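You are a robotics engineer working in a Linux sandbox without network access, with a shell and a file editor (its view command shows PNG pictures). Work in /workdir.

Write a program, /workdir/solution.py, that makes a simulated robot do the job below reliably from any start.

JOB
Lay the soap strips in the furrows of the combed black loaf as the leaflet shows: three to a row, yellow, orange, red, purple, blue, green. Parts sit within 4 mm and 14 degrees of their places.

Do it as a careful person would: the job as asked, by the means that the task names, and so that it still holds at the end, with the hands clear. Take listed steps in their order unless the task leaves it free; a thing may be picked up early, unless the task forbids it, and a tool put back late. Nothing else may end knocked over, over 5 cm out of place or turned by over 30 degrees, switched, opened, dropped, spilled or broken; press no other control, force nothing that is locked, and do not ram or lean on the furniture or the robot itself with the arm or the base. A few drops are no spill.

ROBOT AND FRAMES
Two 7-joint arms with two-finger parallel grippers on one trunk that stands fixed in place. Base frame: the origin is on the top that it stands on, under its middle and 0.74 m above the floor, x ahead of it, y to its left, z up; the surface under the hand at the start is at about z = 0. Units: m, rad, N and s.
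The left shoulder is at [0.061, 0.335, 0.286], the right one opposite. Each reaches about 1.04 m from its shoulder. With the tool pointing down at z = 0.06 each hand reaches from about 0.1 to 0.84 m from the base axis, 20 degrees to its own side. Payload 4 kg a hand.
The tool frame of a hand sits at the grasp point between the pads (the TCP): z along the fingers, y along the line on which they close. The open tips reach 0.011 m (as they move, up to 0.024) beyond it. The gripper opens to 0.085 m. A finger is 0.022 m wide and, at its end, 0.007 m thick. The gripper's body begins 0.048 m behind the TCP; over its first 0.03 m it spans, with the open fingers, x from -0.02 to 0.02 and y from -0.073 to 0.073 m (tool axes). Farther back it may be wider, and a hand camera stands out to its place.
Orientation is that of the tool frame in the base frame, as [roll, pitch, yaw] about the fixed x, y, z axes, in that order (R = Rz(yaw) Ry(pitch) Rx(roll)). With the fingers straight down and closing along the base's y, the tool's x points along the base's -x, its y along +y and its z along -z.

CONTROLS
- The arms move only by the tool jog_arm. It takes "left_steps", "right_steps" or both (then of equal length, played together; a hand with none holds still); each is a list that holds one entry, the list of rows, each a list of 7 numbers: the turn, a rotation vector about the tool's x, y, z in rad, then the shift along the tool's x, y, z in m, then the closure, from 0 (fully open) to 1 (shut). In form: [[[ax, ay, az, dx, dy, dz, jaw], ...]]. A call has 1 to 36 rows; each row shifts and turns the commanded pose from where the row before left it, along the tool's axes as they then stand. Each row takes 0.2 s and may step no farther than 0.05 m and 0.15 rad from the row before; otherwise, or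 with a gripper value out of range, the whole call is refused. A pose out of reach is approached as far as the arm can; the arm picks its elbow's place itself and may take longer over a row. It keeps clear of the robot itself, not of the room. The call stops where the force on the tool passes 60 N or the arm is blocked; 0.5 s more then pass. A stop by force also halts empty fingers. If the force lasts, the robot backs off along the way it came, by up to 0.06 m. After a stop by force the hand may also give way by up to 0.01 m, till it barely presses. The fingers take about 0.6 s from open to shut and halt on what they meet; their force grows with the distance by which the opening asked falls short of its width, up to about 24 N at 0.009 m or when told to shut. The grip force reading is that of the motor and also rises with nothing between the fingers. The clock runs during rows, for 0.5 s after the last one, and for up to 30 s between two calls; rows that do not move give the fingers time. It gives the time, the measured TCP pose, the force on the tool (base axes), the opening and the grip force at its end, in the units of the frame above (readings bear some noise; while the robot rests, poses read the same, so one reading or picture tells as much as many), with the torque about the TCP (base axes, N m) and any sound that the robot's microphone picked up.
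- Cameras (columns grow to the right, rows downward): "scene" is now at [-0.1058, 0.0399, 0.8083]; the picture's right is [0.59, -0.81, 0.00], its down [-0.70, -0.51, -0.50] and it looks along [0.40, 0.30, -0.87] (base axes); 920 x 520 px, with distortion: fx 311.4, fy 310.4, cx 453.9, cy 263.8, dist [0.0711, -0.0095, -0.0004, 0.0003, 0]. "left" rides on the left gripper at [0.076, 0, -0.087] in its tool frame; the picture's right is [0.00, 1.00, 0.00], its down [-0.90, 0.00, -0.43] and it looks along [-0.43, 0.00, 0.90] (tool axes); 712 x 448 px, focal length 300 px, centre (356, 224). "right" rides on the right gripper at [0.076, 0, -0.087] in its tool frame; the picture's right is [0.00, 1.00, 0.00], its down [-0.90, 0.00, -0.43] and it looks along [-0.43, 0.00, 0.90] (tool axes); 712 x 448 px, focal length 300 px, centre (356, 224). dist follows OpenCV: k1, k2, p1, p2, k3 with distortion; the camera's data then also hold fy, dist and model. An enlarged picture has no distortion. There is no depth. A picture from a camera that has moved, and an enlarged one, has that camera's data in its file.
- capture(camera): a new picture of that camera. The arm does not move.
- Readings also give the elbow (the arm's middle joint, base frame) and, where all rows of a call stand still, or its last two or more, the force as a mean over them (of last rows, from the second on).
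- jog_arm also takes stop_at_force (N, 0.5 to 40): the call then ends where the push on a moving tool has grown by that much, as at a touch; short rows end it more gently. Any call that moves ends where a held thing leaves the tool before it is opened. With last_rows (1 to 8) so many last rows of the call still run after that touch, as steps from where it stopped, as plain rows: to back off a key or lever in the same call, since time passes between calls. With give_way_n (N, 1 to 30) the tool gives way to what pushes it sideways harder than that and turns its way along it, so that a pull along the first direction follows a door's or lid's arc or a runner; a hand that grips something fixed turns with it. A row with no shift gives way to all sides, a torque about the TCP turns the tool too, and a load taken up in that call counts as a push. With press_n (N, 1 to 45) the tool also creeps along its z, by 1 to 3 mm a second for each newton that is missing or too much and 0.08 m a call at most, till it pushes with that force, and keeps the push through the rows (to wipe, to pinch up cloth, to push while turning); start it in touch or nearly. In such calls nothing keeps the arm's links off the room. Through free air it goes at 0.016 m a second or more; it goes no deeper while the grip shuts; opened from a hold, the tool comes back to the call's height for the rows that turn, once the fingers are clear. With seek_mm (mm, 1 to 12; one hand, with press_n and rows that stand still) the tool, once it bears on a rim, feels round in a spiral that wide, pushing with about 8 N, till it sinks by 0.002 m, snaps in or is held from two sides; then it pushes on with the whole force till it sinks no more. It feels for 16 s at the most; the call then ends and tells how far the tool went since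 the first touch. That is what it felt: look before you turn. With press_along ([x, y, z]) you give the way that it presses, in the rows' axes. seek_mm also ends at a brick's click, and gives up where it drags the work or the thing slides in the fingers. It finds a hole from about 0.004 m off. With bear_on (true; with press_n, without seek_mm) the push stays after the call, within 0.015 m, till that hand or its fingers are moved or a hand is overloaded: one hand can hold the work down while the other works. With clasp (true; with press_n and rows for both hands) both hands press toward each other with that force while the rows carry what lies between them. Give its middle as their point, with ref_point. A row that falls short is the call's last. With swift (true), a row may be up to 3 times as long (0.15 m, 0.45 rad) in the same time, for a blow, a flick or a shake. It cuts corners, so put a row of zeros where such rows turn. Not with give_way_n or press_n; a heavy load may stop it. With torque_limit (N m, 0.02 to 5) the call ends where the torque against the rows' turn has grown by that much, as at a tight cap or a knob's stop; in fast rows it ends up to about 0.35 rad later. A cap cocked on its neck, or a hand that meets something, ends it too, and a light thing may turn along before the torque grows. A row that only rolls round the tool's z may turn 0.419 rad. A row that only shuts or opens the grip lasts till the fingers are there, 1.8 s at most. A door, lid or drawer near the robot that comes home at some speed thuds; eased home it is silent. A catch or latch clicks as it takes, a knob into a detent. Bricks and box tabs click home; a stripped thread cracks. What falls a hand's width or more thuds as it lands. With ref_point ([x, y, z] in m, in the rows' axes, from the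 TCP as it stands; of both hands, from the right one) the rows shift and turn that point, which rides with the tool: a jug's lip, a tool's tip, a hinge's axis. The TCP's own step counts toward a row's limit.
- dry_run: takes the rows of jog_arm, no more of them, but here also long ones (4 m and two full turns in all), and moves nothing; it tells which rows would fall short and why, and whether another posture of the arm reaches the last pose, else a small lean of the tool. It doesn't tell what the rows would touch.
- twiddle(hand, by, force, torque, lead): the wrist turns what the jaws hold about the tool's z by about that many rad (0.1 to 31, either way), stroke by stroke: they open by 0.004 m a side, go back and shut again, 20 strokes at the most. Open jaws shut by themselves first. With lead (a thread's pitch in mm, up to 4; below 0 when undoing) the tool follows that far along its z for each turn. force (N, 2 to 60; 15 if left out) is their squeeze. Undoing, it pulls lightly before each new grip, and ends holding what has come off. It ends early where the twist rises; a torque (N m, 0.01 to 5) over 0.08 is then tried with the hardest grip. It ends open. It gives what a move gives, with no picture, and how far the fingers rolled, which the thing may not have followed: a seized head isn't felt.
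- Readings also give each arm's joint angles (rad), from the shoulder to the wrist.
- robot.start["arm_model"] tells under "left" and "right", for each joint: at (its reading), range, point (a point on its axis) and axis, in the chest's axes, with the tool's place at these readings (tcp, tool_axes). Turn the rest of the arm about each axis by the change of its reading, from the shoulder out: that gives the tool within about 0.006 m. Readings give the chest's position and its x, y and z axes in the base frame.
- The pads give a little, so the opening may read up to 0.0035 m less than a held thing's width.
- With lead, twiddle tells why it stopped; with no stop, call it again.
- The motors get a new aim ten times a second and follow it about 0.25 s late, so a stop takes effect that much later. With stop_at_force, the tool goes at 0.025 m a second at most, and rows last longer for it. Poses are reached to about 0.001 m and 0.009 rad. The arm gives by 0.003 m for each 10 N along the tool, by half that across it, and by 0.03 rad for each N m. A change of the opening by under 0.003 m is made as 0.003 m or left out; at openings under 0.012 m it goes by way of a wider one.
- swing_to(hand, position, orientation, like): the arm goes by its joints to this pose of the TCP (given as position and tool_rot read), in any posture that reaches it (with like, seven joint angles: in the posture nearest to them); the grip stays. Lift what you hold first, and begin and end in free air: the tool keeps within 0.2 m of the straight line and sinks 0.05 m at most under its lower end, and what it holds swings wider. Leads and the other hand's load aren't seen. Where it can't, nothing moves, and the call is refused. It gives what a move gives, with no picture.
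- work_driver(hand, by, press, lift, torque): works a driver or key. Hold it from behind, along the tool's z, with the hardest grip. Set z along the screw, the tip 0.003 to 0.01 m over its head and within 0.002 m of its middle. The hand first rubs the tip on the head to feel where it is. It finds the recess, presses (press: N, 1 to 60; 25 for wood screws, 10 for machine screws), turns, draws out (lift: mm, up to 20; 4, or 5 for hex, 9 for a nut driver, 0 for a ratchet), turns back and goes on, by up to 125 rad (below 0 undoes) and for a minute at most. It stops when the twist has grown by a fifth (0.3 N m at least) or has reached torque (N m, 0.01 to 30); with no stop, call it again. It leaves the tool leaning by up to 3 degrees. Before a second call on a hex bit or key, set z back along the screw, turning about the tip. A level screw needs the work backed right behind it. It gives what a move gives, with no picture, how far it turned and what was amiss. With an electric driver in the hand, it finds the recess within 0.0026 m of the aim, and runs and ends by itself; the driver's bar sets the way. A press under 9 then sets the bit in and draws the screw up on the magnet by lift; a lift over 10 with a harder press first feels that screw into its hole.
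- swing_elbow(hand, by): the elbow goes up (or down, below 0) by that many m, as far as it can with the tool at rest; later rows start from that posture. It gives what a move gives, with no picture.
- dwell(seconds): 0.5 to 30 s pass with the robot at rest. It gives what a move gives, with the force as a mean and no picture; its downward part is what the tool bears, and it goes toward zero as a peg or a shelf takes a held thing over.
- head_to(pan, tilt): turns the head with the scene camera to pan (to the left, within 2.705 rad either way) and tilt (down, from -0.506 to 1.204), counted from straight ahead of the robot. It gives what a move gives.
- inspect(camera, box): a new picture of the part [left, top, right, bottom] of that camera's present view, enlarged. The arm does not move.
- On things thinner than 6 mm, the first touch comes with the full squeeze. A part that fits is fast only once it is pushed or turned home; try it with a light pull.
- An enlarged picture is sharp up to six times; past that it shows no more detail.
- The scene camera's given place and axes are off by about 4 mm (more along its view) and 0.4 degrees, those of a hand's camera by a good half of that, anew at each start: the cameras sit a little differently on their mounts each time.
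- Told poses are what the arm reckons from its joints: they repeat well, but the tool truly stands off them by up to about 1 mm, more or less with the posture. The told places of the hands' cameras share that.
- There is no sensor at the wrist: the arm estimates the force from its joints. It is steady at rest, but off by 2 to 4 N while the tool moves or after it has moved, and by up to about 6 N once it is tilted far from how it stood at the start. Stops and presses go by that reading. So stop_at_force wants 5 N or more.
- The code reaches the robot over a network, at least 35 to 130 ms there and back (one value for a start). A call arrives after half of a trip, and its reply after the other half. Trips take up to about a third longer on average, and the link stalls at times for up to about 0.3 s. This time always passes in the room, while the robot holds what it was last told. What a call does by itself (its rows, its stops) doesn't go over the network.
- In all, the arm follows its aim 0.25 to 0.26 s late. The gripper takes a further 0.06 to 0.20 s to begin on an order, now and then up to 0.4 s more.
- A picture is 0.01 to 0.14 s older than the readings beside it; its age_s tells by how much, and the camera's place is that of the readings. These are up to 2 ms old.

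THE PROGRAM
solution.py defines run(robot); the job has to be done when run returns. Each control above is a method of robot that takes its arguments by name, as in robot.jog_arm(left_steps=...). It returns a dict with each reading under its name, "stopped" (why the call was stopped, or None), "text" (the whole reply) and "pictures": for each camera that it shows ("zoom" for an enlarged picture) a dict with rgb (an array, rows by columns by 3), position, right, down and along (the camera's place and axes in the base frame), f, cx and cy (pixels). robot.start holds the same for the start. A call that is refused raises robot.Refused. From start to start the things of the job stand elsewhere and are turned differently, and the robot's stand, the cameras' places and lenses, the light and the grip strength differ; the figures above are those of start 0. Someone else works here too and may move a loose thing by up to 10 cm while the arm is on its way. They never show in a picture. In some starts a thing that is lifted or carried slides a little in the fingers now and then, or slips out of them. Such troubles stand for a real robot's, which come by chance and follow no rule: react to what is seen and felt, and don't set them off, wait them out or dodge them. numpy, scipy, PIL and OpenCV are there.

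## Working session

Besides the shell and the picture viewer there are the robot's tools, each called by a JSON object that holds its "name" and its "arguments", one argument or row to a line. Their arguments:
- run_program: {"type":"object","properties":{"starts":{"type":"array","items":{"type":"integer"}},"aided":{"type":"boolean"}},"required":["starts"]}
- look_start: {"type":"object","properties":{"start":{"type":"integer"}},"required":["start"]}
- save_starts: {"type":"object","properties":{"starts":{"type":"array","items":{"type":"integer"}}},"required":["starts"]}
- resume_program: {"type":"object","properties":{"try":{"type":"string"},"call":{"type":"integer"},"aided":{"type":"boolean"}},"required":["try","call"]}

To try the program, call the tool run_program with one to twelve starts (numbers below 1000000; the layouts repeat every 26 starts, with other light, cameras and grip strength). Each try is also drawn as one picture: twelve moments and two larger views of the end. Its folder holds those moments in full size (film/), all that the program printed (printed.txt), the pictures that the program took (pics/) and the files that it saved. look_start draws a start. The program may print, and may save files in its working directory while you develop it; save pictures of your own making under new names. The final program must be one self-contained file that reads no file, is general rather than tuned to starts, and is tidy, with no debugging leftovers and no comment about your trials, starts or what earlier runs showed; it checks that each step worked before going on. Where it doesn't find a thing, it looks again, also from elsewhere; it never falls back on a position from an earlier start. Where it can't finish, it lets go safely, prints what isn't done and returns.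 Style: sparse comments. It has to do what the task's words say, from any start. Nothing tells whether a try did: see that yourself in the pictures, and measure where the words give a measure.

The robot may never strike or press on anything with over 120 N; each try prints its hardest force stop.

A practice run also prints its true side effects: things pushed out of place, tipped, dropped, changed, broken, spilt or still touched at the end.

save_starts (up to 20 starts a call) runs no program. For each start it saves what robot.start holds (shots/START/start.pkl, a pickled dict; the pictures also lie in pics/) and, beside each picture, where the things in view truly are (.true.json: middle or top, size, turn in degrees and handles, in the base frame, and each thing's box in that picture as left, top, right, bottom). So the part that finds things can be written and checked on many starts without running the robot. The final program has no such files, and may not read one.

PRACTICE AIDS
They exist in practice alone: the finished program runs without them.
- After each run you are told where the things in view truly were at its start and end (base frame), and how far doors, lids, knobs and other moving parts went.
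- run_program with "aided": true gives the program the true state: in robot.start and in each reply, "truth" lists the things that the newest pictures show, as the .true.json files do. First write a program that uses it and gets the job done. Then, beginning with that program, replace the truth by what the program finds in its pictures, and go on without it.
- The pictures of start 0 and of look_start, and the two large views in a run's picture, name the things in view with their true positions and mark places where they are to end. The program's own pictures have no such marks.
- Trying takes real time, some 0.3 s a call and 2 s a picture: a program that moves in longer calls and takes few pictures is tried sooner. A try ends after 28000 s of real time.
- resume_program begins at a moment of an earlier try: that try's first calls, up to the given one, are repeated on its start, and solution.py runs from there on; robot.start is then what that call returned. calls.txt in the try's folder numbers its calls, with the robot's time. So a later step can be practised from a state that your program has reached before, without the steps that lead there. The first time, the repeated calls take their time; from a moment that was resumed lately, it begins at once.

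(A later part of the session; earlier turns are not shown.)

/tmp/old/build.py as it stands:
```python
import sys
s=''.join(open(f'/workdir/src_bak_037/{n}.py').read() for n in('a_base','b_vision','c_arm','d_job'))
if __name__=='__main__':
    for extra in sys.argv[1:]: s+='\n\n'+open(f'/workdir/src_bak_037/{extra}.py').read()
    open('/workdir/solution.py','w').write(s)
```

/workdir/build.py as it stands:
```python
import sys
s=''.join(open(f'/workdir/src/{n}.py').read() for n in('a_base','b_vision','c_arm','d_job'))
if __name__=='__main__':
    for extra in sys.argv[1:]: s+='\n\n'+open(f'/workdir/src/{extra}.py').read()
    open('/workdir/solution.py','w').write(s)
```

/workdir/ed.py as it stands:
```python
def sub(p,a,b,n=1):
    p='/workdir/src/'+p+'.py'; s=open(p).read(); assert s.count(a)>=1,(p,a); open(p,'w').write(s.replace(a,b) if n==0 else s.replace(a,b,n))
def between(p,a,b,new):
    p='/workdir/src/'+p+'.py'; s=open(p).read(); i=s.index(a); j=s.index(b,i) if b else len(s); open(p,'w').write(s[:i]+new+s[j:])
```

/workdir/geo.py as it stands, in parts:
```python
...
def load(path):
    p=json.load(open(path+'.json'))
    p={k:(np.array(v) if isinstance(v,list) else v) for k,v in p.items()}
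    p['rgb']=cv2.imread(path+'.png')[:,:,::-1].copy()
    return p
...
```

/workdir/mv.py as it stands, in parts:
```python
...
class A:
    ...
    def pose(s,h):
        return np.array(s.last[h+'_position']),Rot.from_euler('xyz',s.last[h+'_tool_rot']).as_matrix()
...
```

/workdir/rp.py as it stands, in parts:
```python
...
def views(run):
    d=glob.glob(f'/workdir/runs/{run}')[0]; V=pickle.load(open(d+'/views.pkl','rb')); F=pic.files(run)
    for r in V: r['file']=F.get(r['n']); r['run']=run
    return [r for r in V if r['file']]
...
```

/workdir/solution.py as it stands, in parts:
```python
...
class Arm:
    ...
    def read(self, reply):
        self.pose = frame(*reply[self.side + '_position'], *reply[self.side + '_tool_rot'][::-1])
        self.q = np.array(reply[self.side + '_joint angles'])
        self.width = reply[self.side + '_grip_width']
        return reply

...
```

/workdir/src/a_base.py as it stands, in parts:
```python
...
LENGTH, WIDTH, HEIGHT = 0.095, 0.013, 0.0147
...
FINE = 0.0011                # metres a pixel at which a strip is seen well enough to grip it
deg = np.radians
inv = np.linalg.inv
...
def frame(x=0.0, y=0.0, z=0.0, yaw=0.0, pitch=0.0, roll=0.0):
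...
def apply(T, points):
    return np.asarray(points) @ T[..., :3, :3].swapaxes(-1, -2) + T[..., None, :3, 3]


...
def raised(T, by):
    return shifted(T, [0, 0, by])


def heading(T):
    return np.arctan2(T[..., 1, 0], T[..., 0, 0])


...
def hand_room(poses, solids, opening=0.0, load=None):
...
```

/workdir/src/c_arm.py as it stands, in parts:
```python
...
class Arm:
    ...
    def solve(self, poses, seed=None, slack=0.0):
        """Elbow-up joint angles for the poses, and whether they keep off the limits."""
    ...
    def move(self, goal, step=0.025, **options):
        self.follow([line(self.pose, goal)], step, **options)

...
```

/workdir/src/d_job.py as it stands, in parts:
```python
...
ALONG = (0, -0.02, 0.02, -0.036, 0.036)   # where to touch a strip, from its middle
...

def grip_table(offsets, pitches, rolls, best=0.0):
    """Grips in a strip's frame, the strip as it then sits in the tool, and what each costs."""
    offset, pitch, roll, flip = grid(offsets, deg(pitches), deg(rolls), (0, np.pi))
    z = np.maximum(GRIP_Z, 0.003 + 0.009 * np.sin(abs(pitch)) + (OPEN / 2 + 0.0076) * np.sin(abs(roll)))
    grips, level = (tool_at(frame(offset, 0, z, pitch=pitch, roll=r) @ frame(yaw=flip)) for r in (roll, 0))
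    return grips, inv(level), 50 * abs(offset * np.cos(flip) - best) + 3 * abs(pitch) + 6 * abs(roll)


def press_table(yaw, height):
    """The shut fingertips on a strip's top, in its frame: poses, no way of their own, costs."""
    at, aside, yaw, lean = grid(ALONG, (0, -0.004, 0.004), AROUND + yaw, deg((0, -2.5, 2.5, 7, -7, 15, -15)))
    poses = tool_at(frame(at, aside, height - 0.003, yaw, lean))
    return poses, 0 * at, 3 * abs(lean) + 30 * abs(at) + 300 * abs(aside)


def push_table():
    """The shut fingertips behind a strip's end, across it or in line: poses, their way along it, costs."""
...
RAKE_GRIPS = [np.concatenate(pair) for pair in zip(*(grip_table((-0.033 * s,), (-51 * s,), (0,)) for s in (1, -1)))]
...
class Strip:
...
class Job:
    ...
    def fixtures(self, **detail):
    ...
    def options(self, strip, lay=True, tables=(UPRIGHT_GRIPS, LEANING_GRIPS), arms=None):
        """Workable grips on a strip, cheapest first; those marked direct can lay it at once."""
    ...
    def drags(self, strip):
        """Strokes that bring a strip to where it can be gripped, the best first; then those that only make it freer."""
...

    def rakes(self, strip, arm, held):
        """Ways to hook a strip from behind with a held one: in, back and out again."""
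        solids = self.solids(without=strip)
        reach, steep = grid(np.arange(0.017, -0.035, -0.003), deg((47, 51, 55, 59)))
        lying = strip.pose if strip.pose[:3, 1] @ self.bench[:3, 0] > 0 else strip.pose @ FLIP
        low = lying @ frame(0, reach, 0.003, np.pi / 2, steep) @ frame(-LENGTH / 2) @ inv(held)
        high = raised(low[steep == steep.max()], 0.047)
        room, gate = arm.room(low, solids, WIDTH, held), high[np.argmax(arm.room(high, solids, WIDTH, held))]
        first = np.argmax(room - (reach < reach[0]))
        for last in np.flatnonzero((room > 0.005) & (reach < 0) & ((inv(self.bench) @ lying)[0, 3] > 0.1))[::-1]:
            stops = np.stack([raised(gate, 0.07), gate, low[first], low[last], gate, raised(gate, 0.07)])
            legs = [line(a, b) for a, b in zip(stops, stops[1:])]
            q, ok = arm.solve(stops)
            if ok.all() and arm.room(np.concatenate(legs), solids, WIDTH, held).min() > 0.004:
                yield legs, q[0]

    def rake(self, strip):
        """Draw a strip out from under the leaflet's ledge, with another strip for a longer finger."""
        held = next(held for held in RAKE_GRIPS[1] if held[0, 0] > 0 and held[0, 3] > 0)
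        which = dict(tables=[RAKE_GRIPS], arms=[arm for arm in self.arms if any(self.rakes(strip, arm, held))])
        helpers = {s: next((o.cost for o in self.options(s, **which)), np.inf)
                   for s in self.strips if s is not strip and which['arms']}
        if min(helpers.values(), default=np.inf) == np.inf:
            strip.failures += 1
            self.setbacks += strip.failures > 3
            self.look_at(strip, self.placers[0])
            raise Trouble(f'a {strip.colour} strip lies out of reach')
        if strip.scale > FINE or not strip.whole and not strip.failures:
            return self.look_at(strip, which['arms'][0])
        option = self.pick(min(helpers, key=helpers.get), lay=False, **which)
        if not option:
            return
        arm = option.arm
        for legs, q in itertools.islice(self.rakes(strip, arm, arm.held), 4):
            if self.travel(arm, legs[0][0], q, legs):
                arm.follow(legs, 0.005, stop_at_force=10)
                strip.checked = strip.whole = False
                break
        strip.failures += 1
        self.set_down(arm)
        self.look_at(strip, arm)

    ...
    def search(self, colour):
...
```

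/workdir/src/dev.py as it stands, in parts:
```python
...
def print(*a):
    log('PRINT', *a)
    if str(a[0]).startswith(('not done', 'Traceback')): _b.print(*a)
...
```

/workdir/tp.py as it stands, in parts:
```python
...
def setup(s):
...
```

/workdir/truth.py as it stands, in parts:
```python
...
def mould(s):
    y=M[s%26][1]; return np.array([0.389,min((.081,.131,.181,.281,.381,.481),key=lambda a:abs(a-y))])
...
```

```bash
cd /workdir && cat > t13.py <<'EOF'
from tp import *
s=int(sys.argv[1]); job=setup(s); job.strips=[]; job.laid={(0,0)}
for u,v,a in eval(sys.argv[2]):
    t=Strip('green',False,job.mould@frame(u,v,0,deg(a))); job.strips=[t]; job.strokes=[]
    print(u,v,a,'options',sum(1 for _ in job.options(t)))
    presses = press_table(heading(job.bench) - heading(t.pose), HEIGHT)
    hands, pushes, cost = map(np.concatenate, zip(presses, push_table()))
    hands=t.pose@hands
    room=hand_room(hands,job.fixtures())
    print(' room presses',(room[pushes==0]>.004).sum(),'pushes',(room[pushes!=0]>.002).sum())
    for arm in job.arms:
        q,ok=arm.solve(hands); q2,ok2=arm.solve(hands@frame(z=-.13)); print(' ',arm.side,(ok&(room>.002)).sum(),(ok&ok2&(room>.002)).sum(), q2[room>.002][:3].round(2))
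    lanes=sorted(job.lanes(t,hands,pushes,cost),key=lambda l:l.cost); print(' lanes',len(lanes))
    p=next(job.drags(t),None); print(' plan',p and (p.arm.side,p.move.round(3),p.force))
EOF
python t13.py 7 "[(-.075,-.024,85),(-.075,-.024,90),(-.07,0.05,90),(-.07,-.1,90),(-.08,-.024,85),(-.012,.171,-3)]"
```

```text
-0.075 -0.024 85 options 0
 room presses 40 pushes 13
  left 0 0 [[-0.58  0.06  0.    2.35 -0.11  0.63 -2.48]
 [-0.77 -0.02  0.    2.5  -0.38  0.51 -2.06]
 [-0.58  0.06  0.    2.35 -0.11  0.63  0.66]]
  right 0 0 [[ 1.32  1.12  0.    0.51  0.1   1.47  1.8 ]
 [ 1.4   1.17  0.    0.43  0.22  1.5   1.72]
 [ 1.32  1.15  0.    0.46  0.1   1.51 -1.33]]
 lanes 264
 plan None
-0.075 -0.024 90 options 0
 room presses 40 pushes 14
  left 3 3 [[-0.58  0.06  0.    2.35 -0.11  0.63 -2.48]
 [-0.77 -0.02  0.    2.5  -0.38  0.51 -2.06]
 [-0.58  0.06  0.    2.35 -0.11  0.63  0.66]]
  right 0 0 [[ 1.32  1.12  0.    0.51  0.1   1.47  1.8 ]
 [ 1.4   1.17  0.    0.43  0.22  1.5   1.72]
 [ 1.32  1.15  0.    0.46  0.1   1.51 -1.33]]
 lanes 302
 plan ('left', array([0.  , 0.18, 0.  ]), 35)
-0.07 0.05 90 options 0
 room presses 20 pushes 16
  left 18 18 [[-0.97  0.11  0.    2.35 -0.41  0.57 -1.84]
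 [-0.97  0.11  0.    2.35 -0.41  0.57  1.3 ]
 [-0.98  0.11  0.    2.36 -0.41  0.57 -1.82]]
  right 0 0 [[ 1.41  1.23  0.    0.33  0.2   1.54  1.71]
 [ 1.41  1.18  0.    0.45  0.2   1.47 -1.43]
 [ 1.41  1.23  0.    0.33  0.2   1.54  1.7 ]]
 lanes 180
 plan ('left', array([0. , 0.1, 0. ]), 35)
-0.07 -0.1 90 options 0
 room presses 20 pushes 12
  left 0 0 [[-0.36 -0.12  0.    2.58 -0.21  0.45 -2.6 ]
 [-0.36 -0.12  0.    2.58 -0.21  0.45  0.54]
 [-0.37 -0.13  0.    2.59 -0.22  0.45 -2.59]]
  right 12 8 [[ 1.38  1.24  0.    0.23  0.25  1.62  1.78]
 [ 1.38  1.25  0.    0.2   0.25  1.64 -1.35]
 [ 1.38  1.4   0.   -0.15  0.26  1.83  1.83]]
 lanes 173
 plan ('right', array([ 0.  , -0.06, -0.  ]), 35)
-0.08 -0.024 85 options 0
 room presses 74 pushes 13
  left 12 12 [[-0.51  0.11  0.    2.28 -0.03  0.72 -2.61]
 [-0.59  0.05  0.    2.36 -0.11  0.63 -2.46]
 [-0.78 -0.03  0.    2.51 -0.38  0.51 -2.04]]
  right 0 0 [[1.29 1.09 0.   0.58 0.03 1.44 1.85]
 [1.33 1.12 0.   0.51 0.1  1.47 1.8 ]
 [1.41 1.17 0.   0.43 0.22 1.5  1.71]]
 lanes 298
 plan ('left', array([-0.006, -0.16 , -0.   ]), 35)
-0.012 0.171 -3 options 0
 room presses 0 pushes 7
  left 7 6 [[-1.17  1.19  0.    0.67 -0.25  1.97  2.77]
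 [-1.17  1.19  0.    0.67 -0.25  1.97 -0.37]
 [-1.12  0.35  0.    2.01 -0.29  0.72  1.39]]
  right 0 0 [[ 1.42  1.2   0.    0.6   0.15  1.72 -2.54]
 [ 1.36  1.35  0.    0.3   0.04  2.02  0.1 ]
 [ 1.41  1.27  0.    0.3   0.14  1.53 -1.4 ]]
 lanes 39
 plan None
```

```bash
cd /workdir && python build.py dev x_heap && python -c "import ast;ast.parse(open('solution.py').read())"
```

```text
(no output)
```

{"name": "run_program", "arguments": {
  "starts": [0,21,7,12],
  "aided": true
}}

```text
start 0: the program ran to its end; ended at 785 s after 522 calls; force stops 0; side effects: none; picture: runs/038_start0/film.png
truly, at the start (base frame, m): yellow soap strip middle [0.269, 0.417, 0.007], turned -41.0 degrees; yellow soap strip middle [0.281, 0.745, 0.007], turned 127.0 degrees; yellow soap strip middle [0.118, 0.621, 0.007], turned -65.0 degrees; orange soap strip middle [0.391, 0.706, 0.007], turned -23.0 degrees; orange soap strip middle [0.244, 0.329, 0.007], turned 19.0 degrees; orange soap strip middle [0.153, 0.162, 0.007], turned 151.0 degrees; red soap strip middle [0.239, 0.245, 0.007], turned 19.0 degrees; red soap strip middle [0.23, 0.536, 0.007], turned 4.0 degrees; red soap strip middle [0.49, 0.424, 0.007], turned -67.0 degrees; purple soap strip middle [0.054, 0.66, 0.007], turned -81.0 degrees; purple soap strip middle [0.443, 0.789, 0.007], turned -1.0 degrees; blue soap strip middle [0.265, 0.581, 0.007], turned 0.0 degrees; blue soap strip middle [0.166, 0.263, 0.007], turned -85.0 degrees; blue soap strip middle [0.38, 0.231, 0.007], turned 105.0 degrees; green soap strip middle [0.281, 0.148, 0.007], turned 7.0 degrees; green soap strip middle [0.263, 0.648, 0.007], turned -10.0 degrees
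truly, at the end (base frame, m): yellow soap strip middle [0.426, 0.382, 0.099], turned 90.0 degrees; yellow soap strip middle [0.426, 0.481, 0.099], turned -90.0 degrees; yellow soap strip middle [0.427, 0.578, 0.099], turned 91.0 degrees; orange soap strip middle [0.411, 0.579, 0.099], turned -90.0 degrees; orange soap strip middle [0.411, 0.383, 0.099], turned 90.0 degrees; orange soap strip middle [0.411, 0.481, 0.099], turned 90.0 degrees; red soap strip middle [0.397, 0.482, 0.099], turned 90.0 degrees; red soap strip middle [0.396, 0.382, 0.099], turned 90.0 degrees; red soap strip middle [0.553, 0.408, 0.007], turned -65.0 degrees; purple soap strip middle [0.054, 0.66, 0.007], turned -81.0 degrees; purple soap strip middle [0.359, 0.752, 0.007], turned 0.0 degrees; purple soap strip middle [0.124, 0.494, 0.007], turned 114.0 degrees; blue soap strip middle [0.265, 0.581, 0.007], turned 0.0 degrees; blue soap strip middle [0.166, 0.263, 0.007], turned -85.0 degrees; blue soap strip middle [0.38, 0.231, 0.007], turned 105.0 degrees; green soap strip middle [0.281, 0.148, 0.007], turned 7.0 degrees
not done: red strip 3 is not in its furrow

start 21: the program ran to its end; ended at 1134 s after 666 calls; force stops 0; side effects: none; picture: runs/038_start21/film.png
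truly, at the start (base frame, m): yellow soap strip middle [0.231, 0.454, 0.007], turned -5.0 degrees; yellow soap strip middle [0.061, 0.677, 0.007], turned 32.0 degrees; yellow soap strip middle [0.457, 0.724, 0.007], turned -6.0 degrees; orange soap strip middle [0.228, 0.633, 0.007], turned 13.0 degrees; orange soap strip middle [0.233, 0.332, 0.007], turned 4.0 degrees; orange soap strip middle [0.382, 0.233, 0.007], turned -178.0 degrees; red soap strip middle [0.489, 0.185, 0.007], turned 142.0 degrees; red soap strip middle [0.149, 0.538, 0.007], turned -173.0 degrees; red soap strip middle [0.221, 0.368, 0.007], turned 0.0 degrees; purple soap strip middle [0.48, 0.535, 0.007], turned 92.0 degrees; purple soap strip middle [0.287, 0.747, 0.007], turned -47.0 degrees; purple soap strip middle [0.119, 0.477, 0.007], turned 33.0 degrees; blue soap strip middle [0.262, 0.592, 0.007], turned 2.0 degrees; blue soap strip middle [0.198, 0.28, 0.007], turned -2.0 degrees; blue soap strip middle [0.291, 0.194, 0.007], turned -97.0 degrees; green soap strip middle [0.195, 0.115, 0.007], turned -136.0 degrees
truly, at the end (base frame, m): yellow soap strip middle [0.426, 0.579, 0.099], turned -90.0 degrees; yellow soap strip middle [0.426, 0.482, 0.099], turned -89.0 degrees; yellow soap strip middle [0.425, 0.383, 0.099], turned -90.0 degrees; orange soap strip middle [0.411, 0.579, 0.099], turned -90.0 degrees; orange soap strip middle [0.411, 0.481, 0.099], turned -90.0 degrees; orange soap strip middle [0.411, 0.382, 0.099], turned -90.0 degrees; red soap strip middle [0.396, 0.579, 0.099], turned -90.0 degrees; red soap strip middle [0.397, 0.384, 0.099], turned 90.0 degrees; red soap strip middle [0.396, 0.481, 0.099], turned -90.0 degrees; purple soap strip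 middle [0.473, 0.305, 0.007], turned 92.0 degrees; purple soap strip middle [0.287, 0.747, 0.007], turned -47.0 degrees; purple soap strip middle [0.119, 0.477, 0.007], turned 33.0 degrees; blue soap strip middle [0.42, 0.211, 0.007], turned -30.0 degrees; blue soap strip middle [0.198, 0.28, 0.007], turned -2.0 degrees; blue soap strip middle [0.291, 0.194, 0.007], turned -97.0 degrees; green soap strip middle [0.195, 0.115, 0.007], turned -136.0 degrees

start 7: the program ran to its end; ended at 542 s after 383 calls; force stops 0; side effects: none; picture: runs/038_start7/film.png
truly, at the start (base frame, m): yellow soap strip middle [0.26, 0.553, 0.007], turned -170.0 degrees; yellow soap strip middle [0.273, 0.769, 0.007], turned 3.0 degrees; yellow soap strip middle [0.407, 0.7, 0.007], turned -3.0 degrees; orange soap strip middle [0.249, 0.599, 0.007], turned 3.0 degrees; orange soap strip middle [0.254, 0.33, 0.007], turned 0.0 degrees; orange soap strip middle [0.382, 0.27, 0.007], turned 4.0 degrees; red soap strip middle [0.212, 0.128, 0.007], turned -57.0 degrees; red soap strip middle [0.079, 0.696, 0.007], turned -83.0 degrees; red soap strip middle [0.219, 0.366, 0.007], turned -1.0 degrees; purple soap strip middle [0.29, 0.718, 0.007], turned 4.0 degrees; purple soap strip middle [0.453, 0.755, 0.007], turned 0.0 degrees; purple soap strip middle [0.106, 0.499, 0.007], turned -54.0 degrees; blue soap strip middle [0.141, 0.594, 0.007], turned -137.0 degrees; blue soap strip middle [0.195, 0.236, 0.007], turned -111.0 degrees; blue soap strip middle [0.476, 0.209, 0.007], turned -143.0 degrees; green soap strip middle [0.315, 0.217, 0.007], turned 10.0 degrees
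truly, at the end (base frame, m): yellow soap strip middle [0.426, 0.481, 0.099], turned 90.0 degrees; yellow soap strip middle [0.426, 0.384, 0.099], turned -90.0 degrees; yellow soap strip middle [0.426, 0.579, 0.099], turned -90.0 degrees; orange soap strip middle [0.411, 0.383, 0.099], turned -90.0 degrees; orange soap strip middle [0.411, 0.481, 0.099], turned 90.0 degrees; orange soap strip middle [0.411, 0.579, 0.099], turned 90.0 degrees; red soap strip middle [0.396, 0.579, 0.099], turned -90.0 degrees; red soap strip middle [0.396, 0.384, 0.099], turned -90.0 degrees; red soap strip middle [0.396, 0.481, 0.099], turned -90.0 degrees; purple soap strip middle [0.179, 0.691, 0.007], turned 30.0 degrees; purple soap strip middle [0.453, 0.755, 0.007], turned 0.0 degrees; purple soap strip middle [0.106, 0.499, 0.007], turned -54.0 degrees; blue soap strip middle [0.141, 0.594, 0.007], turned -137.0 degrees; blue soap strip middle [0.195, 0.236, 0.007], turned -111.0 degrees; blue soap strip middle [0.476, 0.209, 0.007], turned -143.0 degrees; green soap strip middle [0.315, 0.217, 0.007], turned 10.0 degrees

start 12: the program ran to its end; ended at 682 s after 427 calls; force stops 0; side effects: none; picture: runs/038_start12/film.png
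truly, at the start (base frame, m): yellow soap strip middle [0.166, 0.307, 0.007], turned 101.0 degrees; yellow soap strip middle [0.1, 0.529, 0.007], turned -170.0 degrees; yellow soap strip middle [0.379, 0.517, 0.007], turned 3.0 degrees; orange soap strip middle [0.034, 0.114, 0.007], turned 76.0 degrees; orange soap strip middle [0.454, 0.045, 0.007], turned -13.0 degrees; red soap strip middle [0.107, 0.035, 0.007], turned 44.0 degrees; red soap strip middle [0.185, 0.187, 0.007], turned -9.0 degrees; purple soap strip middle [0.255, 0.578, 0.007], turned 6.0 degrees; purple soap strip middle [0.367, 0.565, 0.007], turned -168.0 degrees; purple soap strip middle [0.263, 0.249, 0.007], turned 33.0 degrees; blue soap strip middle [0.261, 0.425, 0.007], turned -3.0 degrees; blue soap strip middle [0.273, 0.116, 0.007], turned 97.0 degrees; blue soap strip middle [0.359, -0.028, 0.007], turned -35.0 degrees; green soap strip middle [0.213, 0.061, 0.007], turned 125.0 degrees; green soap strip middle [0.256, 0.493, 0.007], turned 6.0 degrees; green soap strip middle [0.255, 0.358, 0.007], turned 4.0 degrees
truly, at the end (base frame, m): yellow soap strip middle [0.427, 0.281, 0.099], turned -90.0 degrees; yellow soap strip middle [0.426, 0.183, 0.099], turned 90.0 degrees; yellow soap strip middle [0.426, 0.379, 0.099], turned 90.0 degrees; orange soap strip middle [0.411, 0.184, 0.099], turned -90.0 degrees; orange soap strip middle [0.411, 0.281, 0.099], turned 90.0 degrees; orange soap strip middle [0.412, 0.379, 0.099], turned 90.0 degrees; red soap strip middle [0.397, 0.182, 0.099], turned -90.0 degrees; red soap strip middle [0.397, 0.38, 0.099], turned -90.0 degrees; red soap strip middle [0.396, 0.281, 0.099], turned -90.0 degrees; purple soap strip middle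 [0.255, 0.578, 0.007], turned 6.0 degrees; purple soap strip middle [0.367, 0.565, 0.007], turned -168.0 degrees; purple soap strip middle [0.263, 0.249, 0.007], turned 33.0 degrees; blue soap strip middle [0.261, 0.425, 0.007], turned -3.0 degrees; blue soap strip middle [0.273, 0.116, 0.007], turned 97.0 degrees; blue soap strip middle [0.359, -0.028, 0.007], turned -35.0 degrees; green soap strip middle [0.213, 0.061, 0.007], turned 125.0 degrees
```

```bash
cd /workdir && grep -n "red\|PRINT" runs/038_start0/log.txt | cut -c1-200 | head -90
```

```text
5:[  26   33.9]   known 18 seen 0.58 True purple(0.443,0.788,179) green(0.262,0.648,170) yellow(0.282,0.744,127) red(0.229,0.537,3) red(0.485,0.422,108) blue(0.379,0.230,104) yellow(0.117,0.621,114) p
9:[  39   49.7] pick red(0.229,0.535,3)
14:[  53   71.3] PRINT left arm fell short
30:[  80  114.7] PRINT list index out of range
32:[  84  119.6] drag red(0.485,0.422,108)
33:[  84  119.6] look_at red(0.485,0.422,108) left
35:[  90  134.9] drag red(0.488,0.424,113)
45:[ 127  248.3] forget red(0.488,0.264,113)
46:[ 127  248.3] drag red(0.549,0.406,109)
47:[ 127  248.3] rake red(0.549,0.406,109)
48:[ 127  248.3] look_at red(0.549,0.406,109) left
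50:[ 132  262.2]   rake TROUBLE a red strip lies out of reach
51:[ 132  262.2]   drag TROUBLE a red strip lies out of reach
52:[ 132  262.2] PRINT a red strip lies out of reach
54:[ 135  265.5] drag red(0.553,0.407,113)
55:[ 135  265.5] rake red(0.553,0.407,113)
56:[ 135  265.5] look_at red(0.553,0.407,113) left
57:[ 138  268.6]   rake TROUBLE a red strip lies out of reach
58:[ 138  268.6]   drag TROUBLE a red strip lies out of reach
59:[ 138  268.6] PRINT a red strip lies out of reach
61:[ 141  271.9] drag red(0.551,0.406,112)
62:[ 141  271.9] rake red(0.551,0.406,112)
63:[ 141  271.9] look_at red(0.551,0.406,112) left
64:[ 144  275.1]   rake TROUBLE a red strip lies out of reach
65:[ 144  275.1]   drag TROUBLE a red strip lies out of reach
66:[ 144  275.1] PRINT a red strip lies out of reach
68:[ 147  278.3] drag red(0.553,0.407,114)
69:[ 147  278.3] rake red(0.553,0.407,114)
70:[ 147  278.3] look_at red(0.553,0.407,114) left
71:[ 150  281.5]   rake TROUBLE a red strip lies out of reach
72:[ 150  281.5]   drag TROUBLE a red strip lies out of reach
73:[ 150  281.5] PRINT a red strip lies out of reach
164:[ 384  615.1] pick red(0.447,0.209,120)
173:[ 402  634.1] pick red(0.238,0.247,19)
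176:[ 418  659.3] pick red(0.449,0.212,90)
186:[ 439  680.0] pick red(0.552,0.406,113)
187:[ 439  680.0] drag red(0.552,0.406,113)
188:[ 439  680.0] rake red(0.552,0.406,113)
189:[ 439  680.0] look_at red(0.552,0.406,113) left
190:[ 442  683.3]   rake TROUBLE a red strip lies out of reach
191:[ 442  683.3]   drag TROUBLE a red strip lies out of reach
192:[ 442  683.3]   pick TROUBLE a red strip lies out of reach
193:[ 442  683.3] PRINT a red strip lies out of reach
195:[ 445  686.5] pick red(0.552,0.408,114)
196:[ 445  686.5] drag red(0.552,0.408,114)
197:[ 445  686.5] rake red(0.552,0.408,114)
198:[ 445  686.5] look_at red(0.552,0.408,114) left
199:[ 448  689.2]   rake TROUBLE a red strip lies out of reach
200:[ 448  689.2]   drag TROUBLE a red strip lies out of reach
201:[ 448  689.2]   pick TROUBLE a red strip lies out of reach
202:[ 448  689.2] PRINT a red strip lies out of reach
217:[ 484  733.8] pick red(0.553,0.408,115)
218:[ 484  733.8] drag red(0.553,0.408,115)
219:[ 484  733.8] rake red(0.553,0.408,115)
220:[ 484  733.8] look_at red(0.553,0.408,115) left
221:[ 487  740.0]   rake TROUBLE a red strip lies out of reach
222:[ 487  740.0]   drag TROUBLE a red strip lies out of reach
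223:[ 487  740.0]   pick TROUBLE a red strip lies out of reach
224:[ 487  740.0] PRINT a red strip lies out of reach
226:[ 490  743.3] forget red(0.552,0.407,115)
228:[ 496  752.0]   known 11 seen 0.8 True green(0.265,0.646,170) blue(0.380,0.232,104) purple(0.123,0.492,113) green(0.221,0.494,176) green(0.281,0.148,6) purple(0.053,0.659,99) blue(0.265,0.580,179)
229:[ 496  752.0] pick red(0.551,0.405,112)
230:[ 496  752.0] drag red(0.551,0.405,112)
231:[ 496  752.0] rake red(0.551,0.405,112)
232:[ 496  752.0] look_at red(0.551,0.405,112) left
233:[ 499  758.1]   rake TROUBLE a red strip lies out of reach
234:[ 499  758.1]   drag TROUBLE a red strip lies out of reach
235:[ 499  758.1]   pick TROUBLE a red strip lies out of reach
236:[ 499  758.1] PRINT a red strip lies out of reach
238:[ 502  761.5] pick red(0.553,0.408,115)
239:[ 502  761.5] drag red(0.553,0.408,115)
240:[ 502  761.5] rake red(0.553,0.408,115)
241:[ 502  761.5] look_at red(0.553,0.408,115) left
242:[ 505  764.1]   rake TROUBLE a red strip lies out of reach
243:[ 505  764.1]   drag TROUBLE a red strip lies out of reach
244:[ 505  764.1]   pick TROUBLE a red strip lies out of reach
245:[ 505  764.1] PRINT a red strip lies out of reach
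247:[ 508  767.3] pick red(0.552,0.408,113)
248:[ 508  767.3] drag red(0.552,0.408,113)
249:[ 508  767.3] rake red(0.552,0.408,113)
250:[ 508  767.3] look_at red(0.552,0.408,113) left
251:[ 511  770.1]   rake TROUBLE a red strip lies out of reach
252:[ 511  770.1]   drag TROUBLE a red strip lies out of reach
253:[ 511  770.1]   pick TROUBLE a red strip lies out of reach
254:[ 511  770.1] PRINT a red strip lies out of reach
258:[ 522  784.9] PRINT not done: red strip 3 is not in its furrow
```

```bash
cd /workdir && sed -n 6,50p runs/038_start0/log.txt | cut -c1-220; sed -n 75,135p runs/038_start0/calls.txt | cut -c1-160 | head -70
```

```text
[  26   33.9] pick yellow(0.117,0.621,114)
[  33   43.1]   -> <left direct=False gap=0 w=0.0129 at=0.030 p=0 r=5> held [0.03 0.  ] q [-1.103  0.368  0.305  2.133 -0.063  0.702  2.576]
[  39   49.7] HEAP yellow yellow cross [0.3007 0.7403] [([0.281, 0.745, 0.007], 127.0, 0), ([0.302, 0.745, 0.018], -11.0, 18)]
[  39   49.7] pick red(0.229,0.535,3)
[  47   61.6]   -> <left direct=False gap=0 w=0.0131 at=-0.030 p=0 r=-10> held [ 0.03 -0.  ] q [-0.693  0.342  0.536  2.244 -0.342  0.789  1.426]
[  48   61.6]    dry: left hand would fall short: row 27 (row 27: joint 4, 7 at its end (1 is at the shoulder); short by 0.013 m and 0.0 rad; another posture of the arm reaches the last pose)
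[  49   61.6]    dry: left hand would fall short: row 33 (row 33: joint 4, 7 at its end (1 is at the shoulder); short by 0.013 m and 0.0 rad; another posture of the arm reaches the last pose)
[  52   70.4]    REACH ['left hand out of reach, approached as far as the arm can: row 4 (row 4: joint 4, 7 at its end (1 is at the shoulder); short by 0.015 m and 0.0 rad)'] [array([-0.051,  0.131, -0.141,  2.442,  0.03
[  53   71.3] PRINT left arm fell short
[  53   71.3] recover
[  55   74.4] set_down left
[  63   83.1] pick orange(0.151,0.162,151)
[  63   83.1] park left
[  74  103.7]   -> <right direct=False gap=0 w=0.0129 at=-0.030 p=0 r=0> held [ 0.03 -0.  ] q [ 1.19   0.639 -0.199  1.616  0.15   0.904  1.182]
[  80  114.7] HEAP orange orange end [0.2326 0.2655] [([0.244, 0.329, 0.007], 19.0, 0), ([0.233, 0.265, 0.018], -53.0, 14), ([0.239, 0.245, 0.007], 19.0, 0), ([0.166, 0.263, 0.007], -85.0, 0)]
[  80  114.7] BUG Traceback (most recent call last):
  File "solution.py", line 1979, in guarded
    try: return step(*a)
                ~~~~^^^^
  File "solution.py", line 2008, in build
    mover = [s for s in free(top) if s is not base][0]
            ~~~~~~~~~~~~~~~~~~~~~~~~~~~~~~~~~~~~~~~^^^
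IndexError: list index out of range

[  80  114.7] PRINT list index out of range
[  80  114.7] recover
[  84  119.6] drag red(0.485,0.422,108)
[  84  119.6] look_at red(0.485,0.422,108) left
[  84  119.6] park right
[  90  134.9] drag red(0.488,0.424,113)
[  99  161.8] drag yellow(0.281,0.744,-53)
[  99  161.8] look_at yellow(0.281,0.744,-53) left
[ 102  178.5] drag yellow(0.280,0.745,-53)
[ 110  202.9] drag orange(0.232,0.269,126)
[ 110  202.9] pick orange(0.244,0.331,19)
[ 110  202.9] park left
[ 116  232.7] forget orange(0.226,0.307,-118)
[ 120  239.1]   -> <right direct=False gap=0 w=0.0129 at=0.030 p=0 r=0> held [0.03 0.  ] q [ 1.232  1.176 -0.134  0.461  0.126  1.503  2.183]
[ 120  239.1] set_down right list
[ 127  248.3] forget red(0.488,0.264,113)
[ 127  248.3] drag red(0.549,0.406,109)
[ 127  248.3] rake red(0.549,0.406,109)
[ 127  248.3] look_at red(0.549,0.406,109) left
[ 127  248.3] park right
[ 132  262.2]   rake TROUBLE a red strip lies out of reach
75 103.9 s dry_run
76 110.4 s jog_arm
77 112.0 s jog_arm
78 113.2 s jog_arm
79 114.7 s jog_arm
80 114.8 s capture
81 116.4 s dwell
82 117.6 s jog_arm
83 119.6 s jog_arm
84 119.6 s capture
85 124.1 s dry_run
86 130.6 s jog_arm
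87 131.6 s jog_arm
88 131.7 s dry_run
89 134.9 s jog_arm
90 134.9 s capture
91 138.9 s dry_run
92 142.5 s jog_arm
93 142.6 s capture
94 143.9 s jog_arm
95 148.3 s jog_arm
96 156.3 s jog_arm
97 159.6 s jog_arm
98 161.8 s jog_arm
99 161.8 s capture
100 173.7 s dry_run
101 178.5 s jog_arm
102 178.5 s capture
103 189.3 s dry_run
104 192.1 s jog_arm
105 192.1 s capture
106 193.8 s jog_arm
107 198.2 s jog_arm
108 200.8 s jog_arm
109 202.9 s jog_arm
110 203.0 s capture
111 221.1 s dry_run
112 223.1 s jog_arm
113 223.2 s dry_run
114 231.1 s jog_arm
115 232.7 s jog_arm
116 232.7 s capture
117 234.5 s jog_arm
118 236.1 s jog_arm
119 237.5 s jog_arm
120 239.1 s jog_arm
121 239.2 s dry_run
122 242.7 s jog_arm
123 244.1 s jog_arm
124 245.6 s jog_arm
125 246.8 s jog_arm
126 248.3 s jog_arm
127 248.4 s capture
128 250.4 s dry_run
129 258.4 s jog_arm
130 258.5 s dry_run
131 262.2 s jog_arm
132 262.2 s capture
133 263.5 s dwell
134 265.5 s jog_arm
135 265.5 s capture
```

View /workdir/runs/038_start0/film.png

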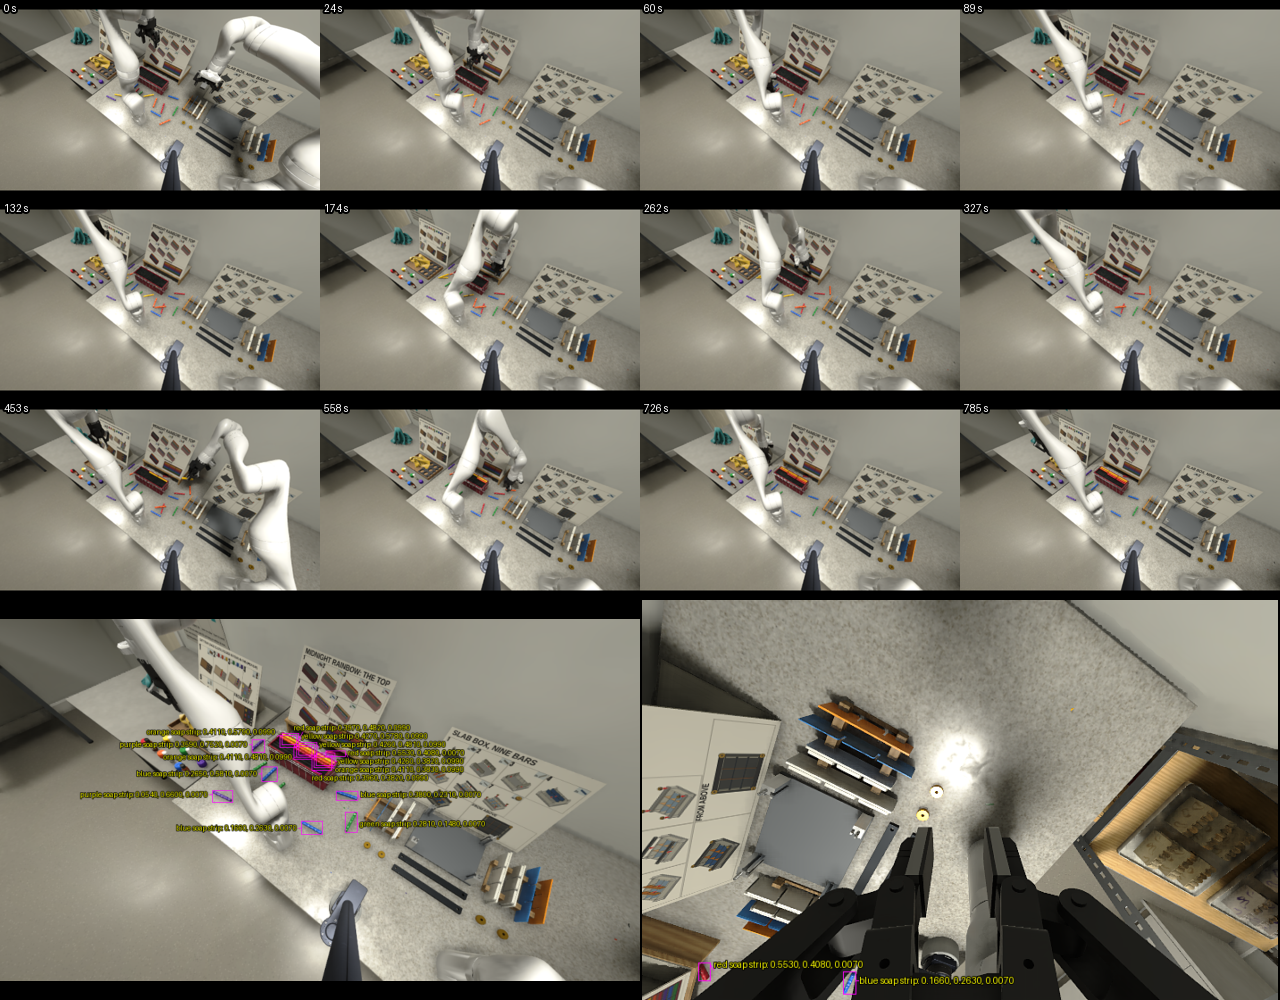

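```bash
cd /workdir && python - <<'EOF'
import pickle,numpy as np
V=pickle.load(open('runs/038_start0/views.pkl','rb'))
for v in V:
    if 84<=v['n']<=104:
        print(v['n'],[(t['centre'],t['yaw']) for t in v['truth'] if t['name'].startswith('red') and t['centre'][0]>.45], (v['pose'][:3,3]).round(3))
EOF
python - <<'EOF'
# jumps of strips that no hand had been at: first approach per run
import pickle,numpy as np,glob,re
for d in sorted(glob.glob('/workdir/runs/03[034578]_start*')):
    L=open(d+'/log.txt').read().split('\n')
    ev=[l[:13] for l in L if 'PRINT the fingers found no' in l]
    first=[l for l in L if re.search(r'\] (pick|drag) ',l)][:1]
    print(d[-14:].split('/')[-1], ev[:3], first[0][:40] if first else '') if ev else None
print(len(glob.glob('/workdir/runs/03[034578]_start*')))
EOF
```

```text
84 [] [0.214 0.29  0.205]
90 [([0.49, 0.424, 0.007], -67.0)] [0.499 0.444 0.142]
93 [([0.49, 0.424, 0.007], -67.0)] [0.493 0.456 0.165]
99 [([0.553, 0.408, 0.007], -65.0)] [0.492 0.298 0.165]
102 [] [0.362 0.783 0.089]
030_start25 ['[  51   75.5]'] [  26   40.3] pick yellow(0.247,0.112,17
030_start34 ['[ 423  582.1]'] [  23   33.8] drag green(0.518,0.156,90)
030_start39 ['[  67  101.7]'] [  58   82.5] pick yellow(0.240,0.258,16
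033_start18 ['[ 137  184.1]'] [  26   35.9] pick yellow(0.257,0.120,14
033_start25 ['[ 131  204.3]'] [  26   37.7] drag red(0.448,-0.089,8)
033_start42 ['[ 284  418.9]'] [  26   35.9] drag yellow(0.397,0.605,1)
033_start55 ['[  55  104.0]'] [  29   39.9] drag purple(0.509,0.399,91
033_start62 ['[  32   44.5]'] [  26   34.6] pick yellow(0.507,0.724,11
033_start64 ['[ 233  350.5]'] [  29   38.6] pick yellow(0.098,0.530,10
034_start101 ['[  68  140.8]'] [  26   38.7] drag yellow(0.262,0.454,1)
034_start103 ['[ 525  687.1]'] [  26   37.0] drag red(0.448,-0.088,7)
034_start104 ['[ 133  198.6]'] [  26   34.5] drag red(0.491,0.427,110)
034_start105 ['[ 141  207.3]'] [  48   66.6] pick yellow(0.310,0.357,70
034_start109 ['[  50   61.1]'] [  26   33.7] pick yellow(0.498,0.532,17
035_start114 ['[ 225  305.1]'] [  23   31.9] pick yellow(0.506,0.722,11
035_start119 ['[ 105  205.2]'] [  26   37.2] drag blue(0.248,0.291,-180
035_start121 ['[ 163  229.1]'] [  23   32.8] drag purple(0.387,0.312,17
035_start122 ['[ 105  141.0]', '[ 363  520.1]'] [  26   38.5] pick yellow(0.259,0.121,14
037_start15 ['[ 422  674.4]'] [  28   40.9] pick yellow(0.455,0.409,14
037_start18 ['[ 334  483.6]'] [  26   36.2] pick yellow(0.137,0.417,0)
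037_start21 ['[ 339  771.2]', '[ 387  924.4]'] [  29   40.1] pick yellow(0.062,0.677,33
038_start7 ['[  34   50.3]'] [  26   36.6] pick yellow(0.261,0.555,12
58
```

```bash
cd /workdir && cat > t14.py <<'EOF'
from tp import *
job=setup(0); job.strips=[]; job.laid={(0,0)}; F=job.fixtures(); arm=job.arms[0]
for pitch in (0,12,24,36,51):
  for off in (.033,.038):
    T=[np.concatenate(pair) for pair in zip(*(grip_table((-off * s,), (-pitch * s,), (0,)) for s in (1, -1)))]
    for held in T[1]:
        if not held[0,0]>0: continue
        out=[]
        for steep in (15,20,25,30,35,42,51,59):
            u=np.arange(.1,.24,.002)
            low=job.bench@frame(u,0,.003,0,deg(steep))@frame(-LENGTH/2)@inv(held)
            if (low[0]@held)[2,3]<0: continue
            r=np.minimum(arm.room(low,F,WIDTH,held),arm.room(raised(low,.014),F,WIDTH,held))
            ok=u[r>.004]
            out.append(f'{steep}:{ok.min():.3f}-{ok.max():.3f}' if len(ok) else f'{steep}:-')
        print(pitch,off,held[0,3].round(3),' '.join(out))
EOF
python t14.py
```

```text
0 0.033 0.033 15:- 20:- 25:- 30:- 35:- 42:- 51:- 59:-
0 0.033 -0.033 15:- 20:- 25:- 30:- 35:- 42:- 51:- 59:-
0 0.038 0.038 15:- 20:- 25:- 30:- 35:- 42:- 51:- 59:-
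0 0.038 -0.038 15:- 20:- 25:- 30:- 35:- 42:- 51:- 59:-
12 0.033 0.031 15:- 20:- 25:- 30:- 35:- 42:- 51:- 59:-
12 0.033 -0.031 15:- 20:- 25:- 30:- 35:- 42:- 51:- 59:-
12 0.038 0.036 15:- 20:- 25:- 30:- 35:- 42:- 51:- 59:-
12 0.038 -0.036 15:- 20:- 25:- 30:- 35:- 42:- 51:- 59:-
24 0.033 0.027 15:0.172-0.184 20:0.162-0.172 25:0.154-0.158 30:- 35:- 42:- 51:- 59:-
24 0.033 -0.027 15:- 20:- 25:- 30:- 35:- 42:- 51:- 59:-
24 0.038 0.032 15:0.176-0.190 20:0.166-0.178 25:0.158-0.164 30:0.150-0.150 35:- 42:- 51:- 59:-
24 0.038 -0.032 15:- 20:- 25:- 30:- 35:- 42:- 51:- 59:-
36 0.033 0.022 15:0.188-0.202 20:0.176-0.196 25:0.164-0.190 30:0.156-0.180 35:0.146-0.164 42:0.132-0.142 51:- 59:-
36 0.033 -0.022 15:- 20:- 25:- 30:- 35:- 42:- 51:- 59:-
36 0.038 0.026 15:0.192-0.206 20:0.180-0.200 25:0.170-0.194 30:0.160-0.184 35:0.150-0.170 42:0.134-0.148 51:- 59:-
36 0.038 -0.026 15:- 20:- 25:- 30:- 35:- 42:- 51:- 59:-
51 0.033 0.013 15:- 20:- 25:0.182-0.190 30:0.168-0.184 35:0.158-0.174 42:0.140-0.162 51:0.122-0.152 59:0.110-0.126
51 0.033 -0.013 15:- 20:- 25:- 30:- 35:- 42:- 51:- 59:-
51 0.038 0.016 15:- 20:- 25:0.186-0.196 30:0.172-0.184 35:0.160-0.174 42:0.140-0.162 51:0.122-0.152 59:0.110-0.130
51 0.038 -0.016 15:- 20:- 25:- 30:- 35:- 42:- 51:- 59:-
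```

```bash
cd /workdir && cat > t14.py <<'EOF'
from tp import *
job=setup(0); job.strips=[]; job.laid={(0,0)}; F=job.fixtures(); arm=job.arms[0]
for pitch,off in ((51,.033),(45,.035),(40,.036)):
    T=[np.concatenate(pair) for pair in zip(*(grip_table((-off * s,), (-pitch * s,), (0,)) for s in (1, -1)))]
    held=next(held for held in T[1] if held[0, 0] > 0 and held[0, 3] > 0)
    print(pitch,off)
    for z in (.003,.02,.05):
        out=[]
        for u in np.arange(.11,.211,.01):
            steep=np.arange(10,66,1.)
            low=job.bench@frame(u,0,z,0,deg(steep))@frame(-LENGTH/2)@inv(held)
            r=arm.room(low,F,WIDTH,held); i=r.argmax()
            out.append(f'{u:.2f}:{steep[i]:.0f}/{r[i]*1000:.0f}')
        print(' ',z,' '.join(out))
EOF
python t14.py; grep -n "rake" runs/03[3-7]*/log.txt | head -20
```

```text
51 0.033
  0.003 0.11:62/8 0.12:58/12 0.13:53/16 0.14:50/20 0.15:46/19 0.16:41/17 0.17:35/16 0.18:29/13 0.19:25/10 0.20:22/6 0.21:20/0
  0.02 0.11:64/11 0.12:60/16 0.13:54/17 0.14:45/15 0.15:38/13 0.16:34/11 0.17:29/10 0.18:25/9 0.19:21/9 0.20:16/5 0.21:15/0
  0.05 0.11:58/17 0.12:47/9 0.13:37/2 0.14:25/-0 0.15:19/-1 0.16:15/-1 0.17:13/-1 0.18:11/-0 0.19:10/-17 0.20:10/-17 0.21:10/-17
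45 0.035
  0.003 0.11:59/4 0.12:55/9 0.13:51/13 0.14:46/17 0.15:43/18 0.16:40/18 0.17:34/18 0.18:28/15 0.19:23/13 0.20:20/9 0.21:18/4
  0.02 0.11:61/7 0.12:57/11 0.13:53/16 0.14:45/15 0.15:37/14 0.16:32/12 0.17:28/10 0.18:23/10 0.19:20/11 0.20:15/8 0.21:12/3
  0.05 0.11:58/17 0.12:47/9 0.13:37/2 0.14:26/-0 0.15:21/-0 0.16:15/-1 0.17:12/-0 0.18:11/-0 0.19:10/-17 0.20:10/-17 0.21:10/-17
40 0.036
  0.003 0.11:56/0 0.12:52/5 0.13:48/10 0.14:44/14 0.15:40/14 0.16:37/16 0.17:33/18 0.18:27/17 0.19:22/14 0.20:18/11 0.21:16/4
  0.02 0.11:58/3 0.12:54/7 0.13:50/12 0.14:45/15 0.15:36/15 0.16:31/13 0.17:27/11 0.18:22/12 0.19:18/13 0.20:13/10 0.21:10/5
  0.05 0.11:58/17 0.12:47/9 0.13:37/2 0.14:29/-0 0.15:21/-1 0.16:14/-1 0.17:11/-0 0.18:10/-5 0.19:10/-17 0.20:10/-17 0.21:10/-17
runs/033_start8/log.txt:8:[  23   29.9] rake green(0.518,0.157,90)
runs/033_start8/log.txt:13:[  26   33.7] rake green(0.518,0.157,90)
runs/033_start8/log.txt:17:[  26   33.7] rake green(0.518,0.157,90)
runs/033_start8/log.txt:22:[  29   37.8] rake green(0.518,0.157,90)
runs/035_start112/log.txt:7:[  23   32.4] rake green(0.519,0.157,90)
runs/035_start112/log.txt:12:[  26   37.2] rake green(0.519,0.157,90)
runs/035_start112/log.txt:17:[  29   40.1] rake green(0.519,0.157,90)
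runs/035_start118/log.txt:7:[  23   37.3] rake yellow(0.242,0.381,1)
runs/035_start118/log.txt:9:[  26   61.9]   rake TROUBLE a yellow strip lies out of reach
runs/036_start18/log.txt:118:[ 254  526.9] rake yellow(0.330,0.108,90)
runs/036_start18/log.txt:121:[ 259  541.1]   rake TROUBLE a yellow strip lies out of reach
runs/036_start18/log.txt:160:[ 311  639.0] rake yellow(0.329,0.166,90)
runs/036_start18/log.txt:163:[ 316  652.9]   rake TROUBLE a yellow strip lies out of reach
runs/036_start6/log.txt:318:[ 629 1158.6] rake red(0.256,0.219,179)
runs/036_start6/log.txt:321:[ 634 1171.4]   rake TROUBLE a red strip lies out of reach
runs/036_start6/log.txt:328:[ 637 1174.8] rake red(0.256,0.220,178)
runs/036_start6/log.txt:330:[ 640 1178.9]   rake TROUBLE a red strip lies out of reach
runs/036_start6/log.txt:337:[ 643 1182.3] rake red(0.256,0.221,179)
runs/036_start6/log.txt:339:[ 646 1184.4]   rake TROUBLE a red strip lies out of reach
runs/036_start6/log.txt:346:[ 649 1187.8] rake red(0.256,0.221,179)
```

```bash
cd /workdir && python - <<'EOF'
from ed import *
between('d_job','    def rakes(self','    def rake(self','''    def rakes(self, strip, arm, held):
        """Ways to hook a strip under the ledge with a held one: in over it, down behind it, back and out again."""
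        solids, lying = self.solids(without=strip), inv(self.bench) @ strip.pose
        across = abs(lying[1, 0])
        for u, v, _ in apply(lying, np.outer(ALONG, (1, 0, 0))) if lying[0, 3] > 0.1 and across > 0.6 else ():
            behind = u + 0.017 / across ** 2
            corners = (0.112, 0.12), (0.112, 0.05), (0.118, 0.021), (behind, 0.021), (behind, 0), (0.112, 0)
            legs = [self.bench @ reaching(*np.linspace(a, b, 40).T, v) @ inv(held)
                    for a, b in zip(corners, corners[1:] + corners[:1])]
            q, ok = arm.solve(np.stack([leg[0] for leg in legs]))
            if ok.all() and arm.room(np.concatenate(legs)[::3], solids, WIDTH, held).min() > 0.004:
                yield legs, q[0]

''')
sub('d_job','''def grip_table(''','''def reaching(depth, z, along):
    """Poses of a slanted strip with its low end in or under the gap behind the mould; the deeper, the flatter."""
    slant = deg(62 - (depth - 0.11) * (440 + 4500 * z))
    return frame(depth, along, np.maximum(z, 0.003 + (0.0115 - 0.018 * np.tan(slant)).clip(0)), 0, slant) @ frame(-LENGTH / 2)


def grip_table(''')
sub('d_job','''    return frame(depth, along, np.maximum(z, 0.003 + (0.0115 - 0.018 * np.tan(slant)).clip(0)), 0, slant) @ frame(-LENGTH / 2)
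''','''    z = np.maximum(z, np.maximum(0.003, HEIGHT - 0.018 * np.tan(slant)))   # low enough to catch a strip's shoulder
    return frame(depth, along, z, 0, slant) @ frame(-LENGTH / 2)
''')
sub('d_job',"        if strip.scale > FINE or not strip.whole and not strip.failures:","        if (strip.scale > FINE or not strip.whole) and strip.failures < 2:")
EOF
python build.py; cat > t15.py <<'EOF'
from tp import *
held = next(held for held in RAKE_GRIPS[1] if held[0, 0] > 0 and held[0, 3] > 0)
for s in (0,3,8):
    job=setup(s); job.strips=[]; job.laid={(0,0)}
    for a in (90,113,135):
      for v in (-.14,0,.14):
        out=''
        for u in np.arange(.12,.215,.01):
            t=Strip('green',False,job.bench@frame(u,v,0,deg(a))); job.strips=[t]
            out+=' '+''.join(arm.side[0] if any(job.rakes(t,arm,held)) else '.' for arm in job.arms)
        print(s,a,v,out)
EOF
python t15.py
```

```text
0 90 -0.14  l. l. l. .. .. .. .. .. .. ..
0 90 0  l. l. l. l. l. l. .. .. .. ..
0 90 0.14  l. l. l. l. l. l. .. .. .. ..
0 113 -0.14  l. l. l. l. .. .. .. .. .. ..
0 113 0  l. l. l. l. l. l. l. .. .. ..
0 113 0.14  l. l. l. l. l. l. l. .. .. ..
0 135 -0.14  l. l. l. l. .. .. .. .. .. ..
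0 135 0  l. l. l. l. l. l. .. .. .. ..
0 135 0.14  l. l. l. l. l. l. l. .. .. ..
3 90 -0.14  lr lr lr lr lr lr .. .. .. ..
3 90 0  l. l. l. .. .. .. .. .. .. ..
3 90 0.14  l. l. l. l. .. .. .. .. .. ..
3 113 -0.14  lr lr lr lr lr lr .r .. .. ..
3 113 0  l. l. l. l. .. .. .. .. .. ..
3 113 0.14  l. l. l. l. l. .. .. .. .. ..
3 135 -0.14  lr lr lr lr lr lr .r .. .. ..
3 135 0  l. l. l. l. .. .. .. .. .. ..
3 135 0.14  l. l. l. l. .. .. .. .. .. ..
8 90 -0.14  lr lr lr lr lr lr .. .. .. ..
8 90 0  lr lr lr lr lr lr .. .. .. ..
8 90 0.14  l. l. l. l. .. .. .. .. .. ..
8 113 -0.14  lr lr lr lr lr lr lr .. .. ..
8 113 0  lr lr lr lr lr lr lr .. .. ..
8 113 0.14  l. l. l. l. .. .. .. .. .. ..
8 135 -0.14  lr lr lr lr lr lr lr .. .. ..
8 135 0  lr lr lr lr lr lr lr .. .. ..
8 135 0.14  l. l. l. l. .. .. .. .. .. ..
```

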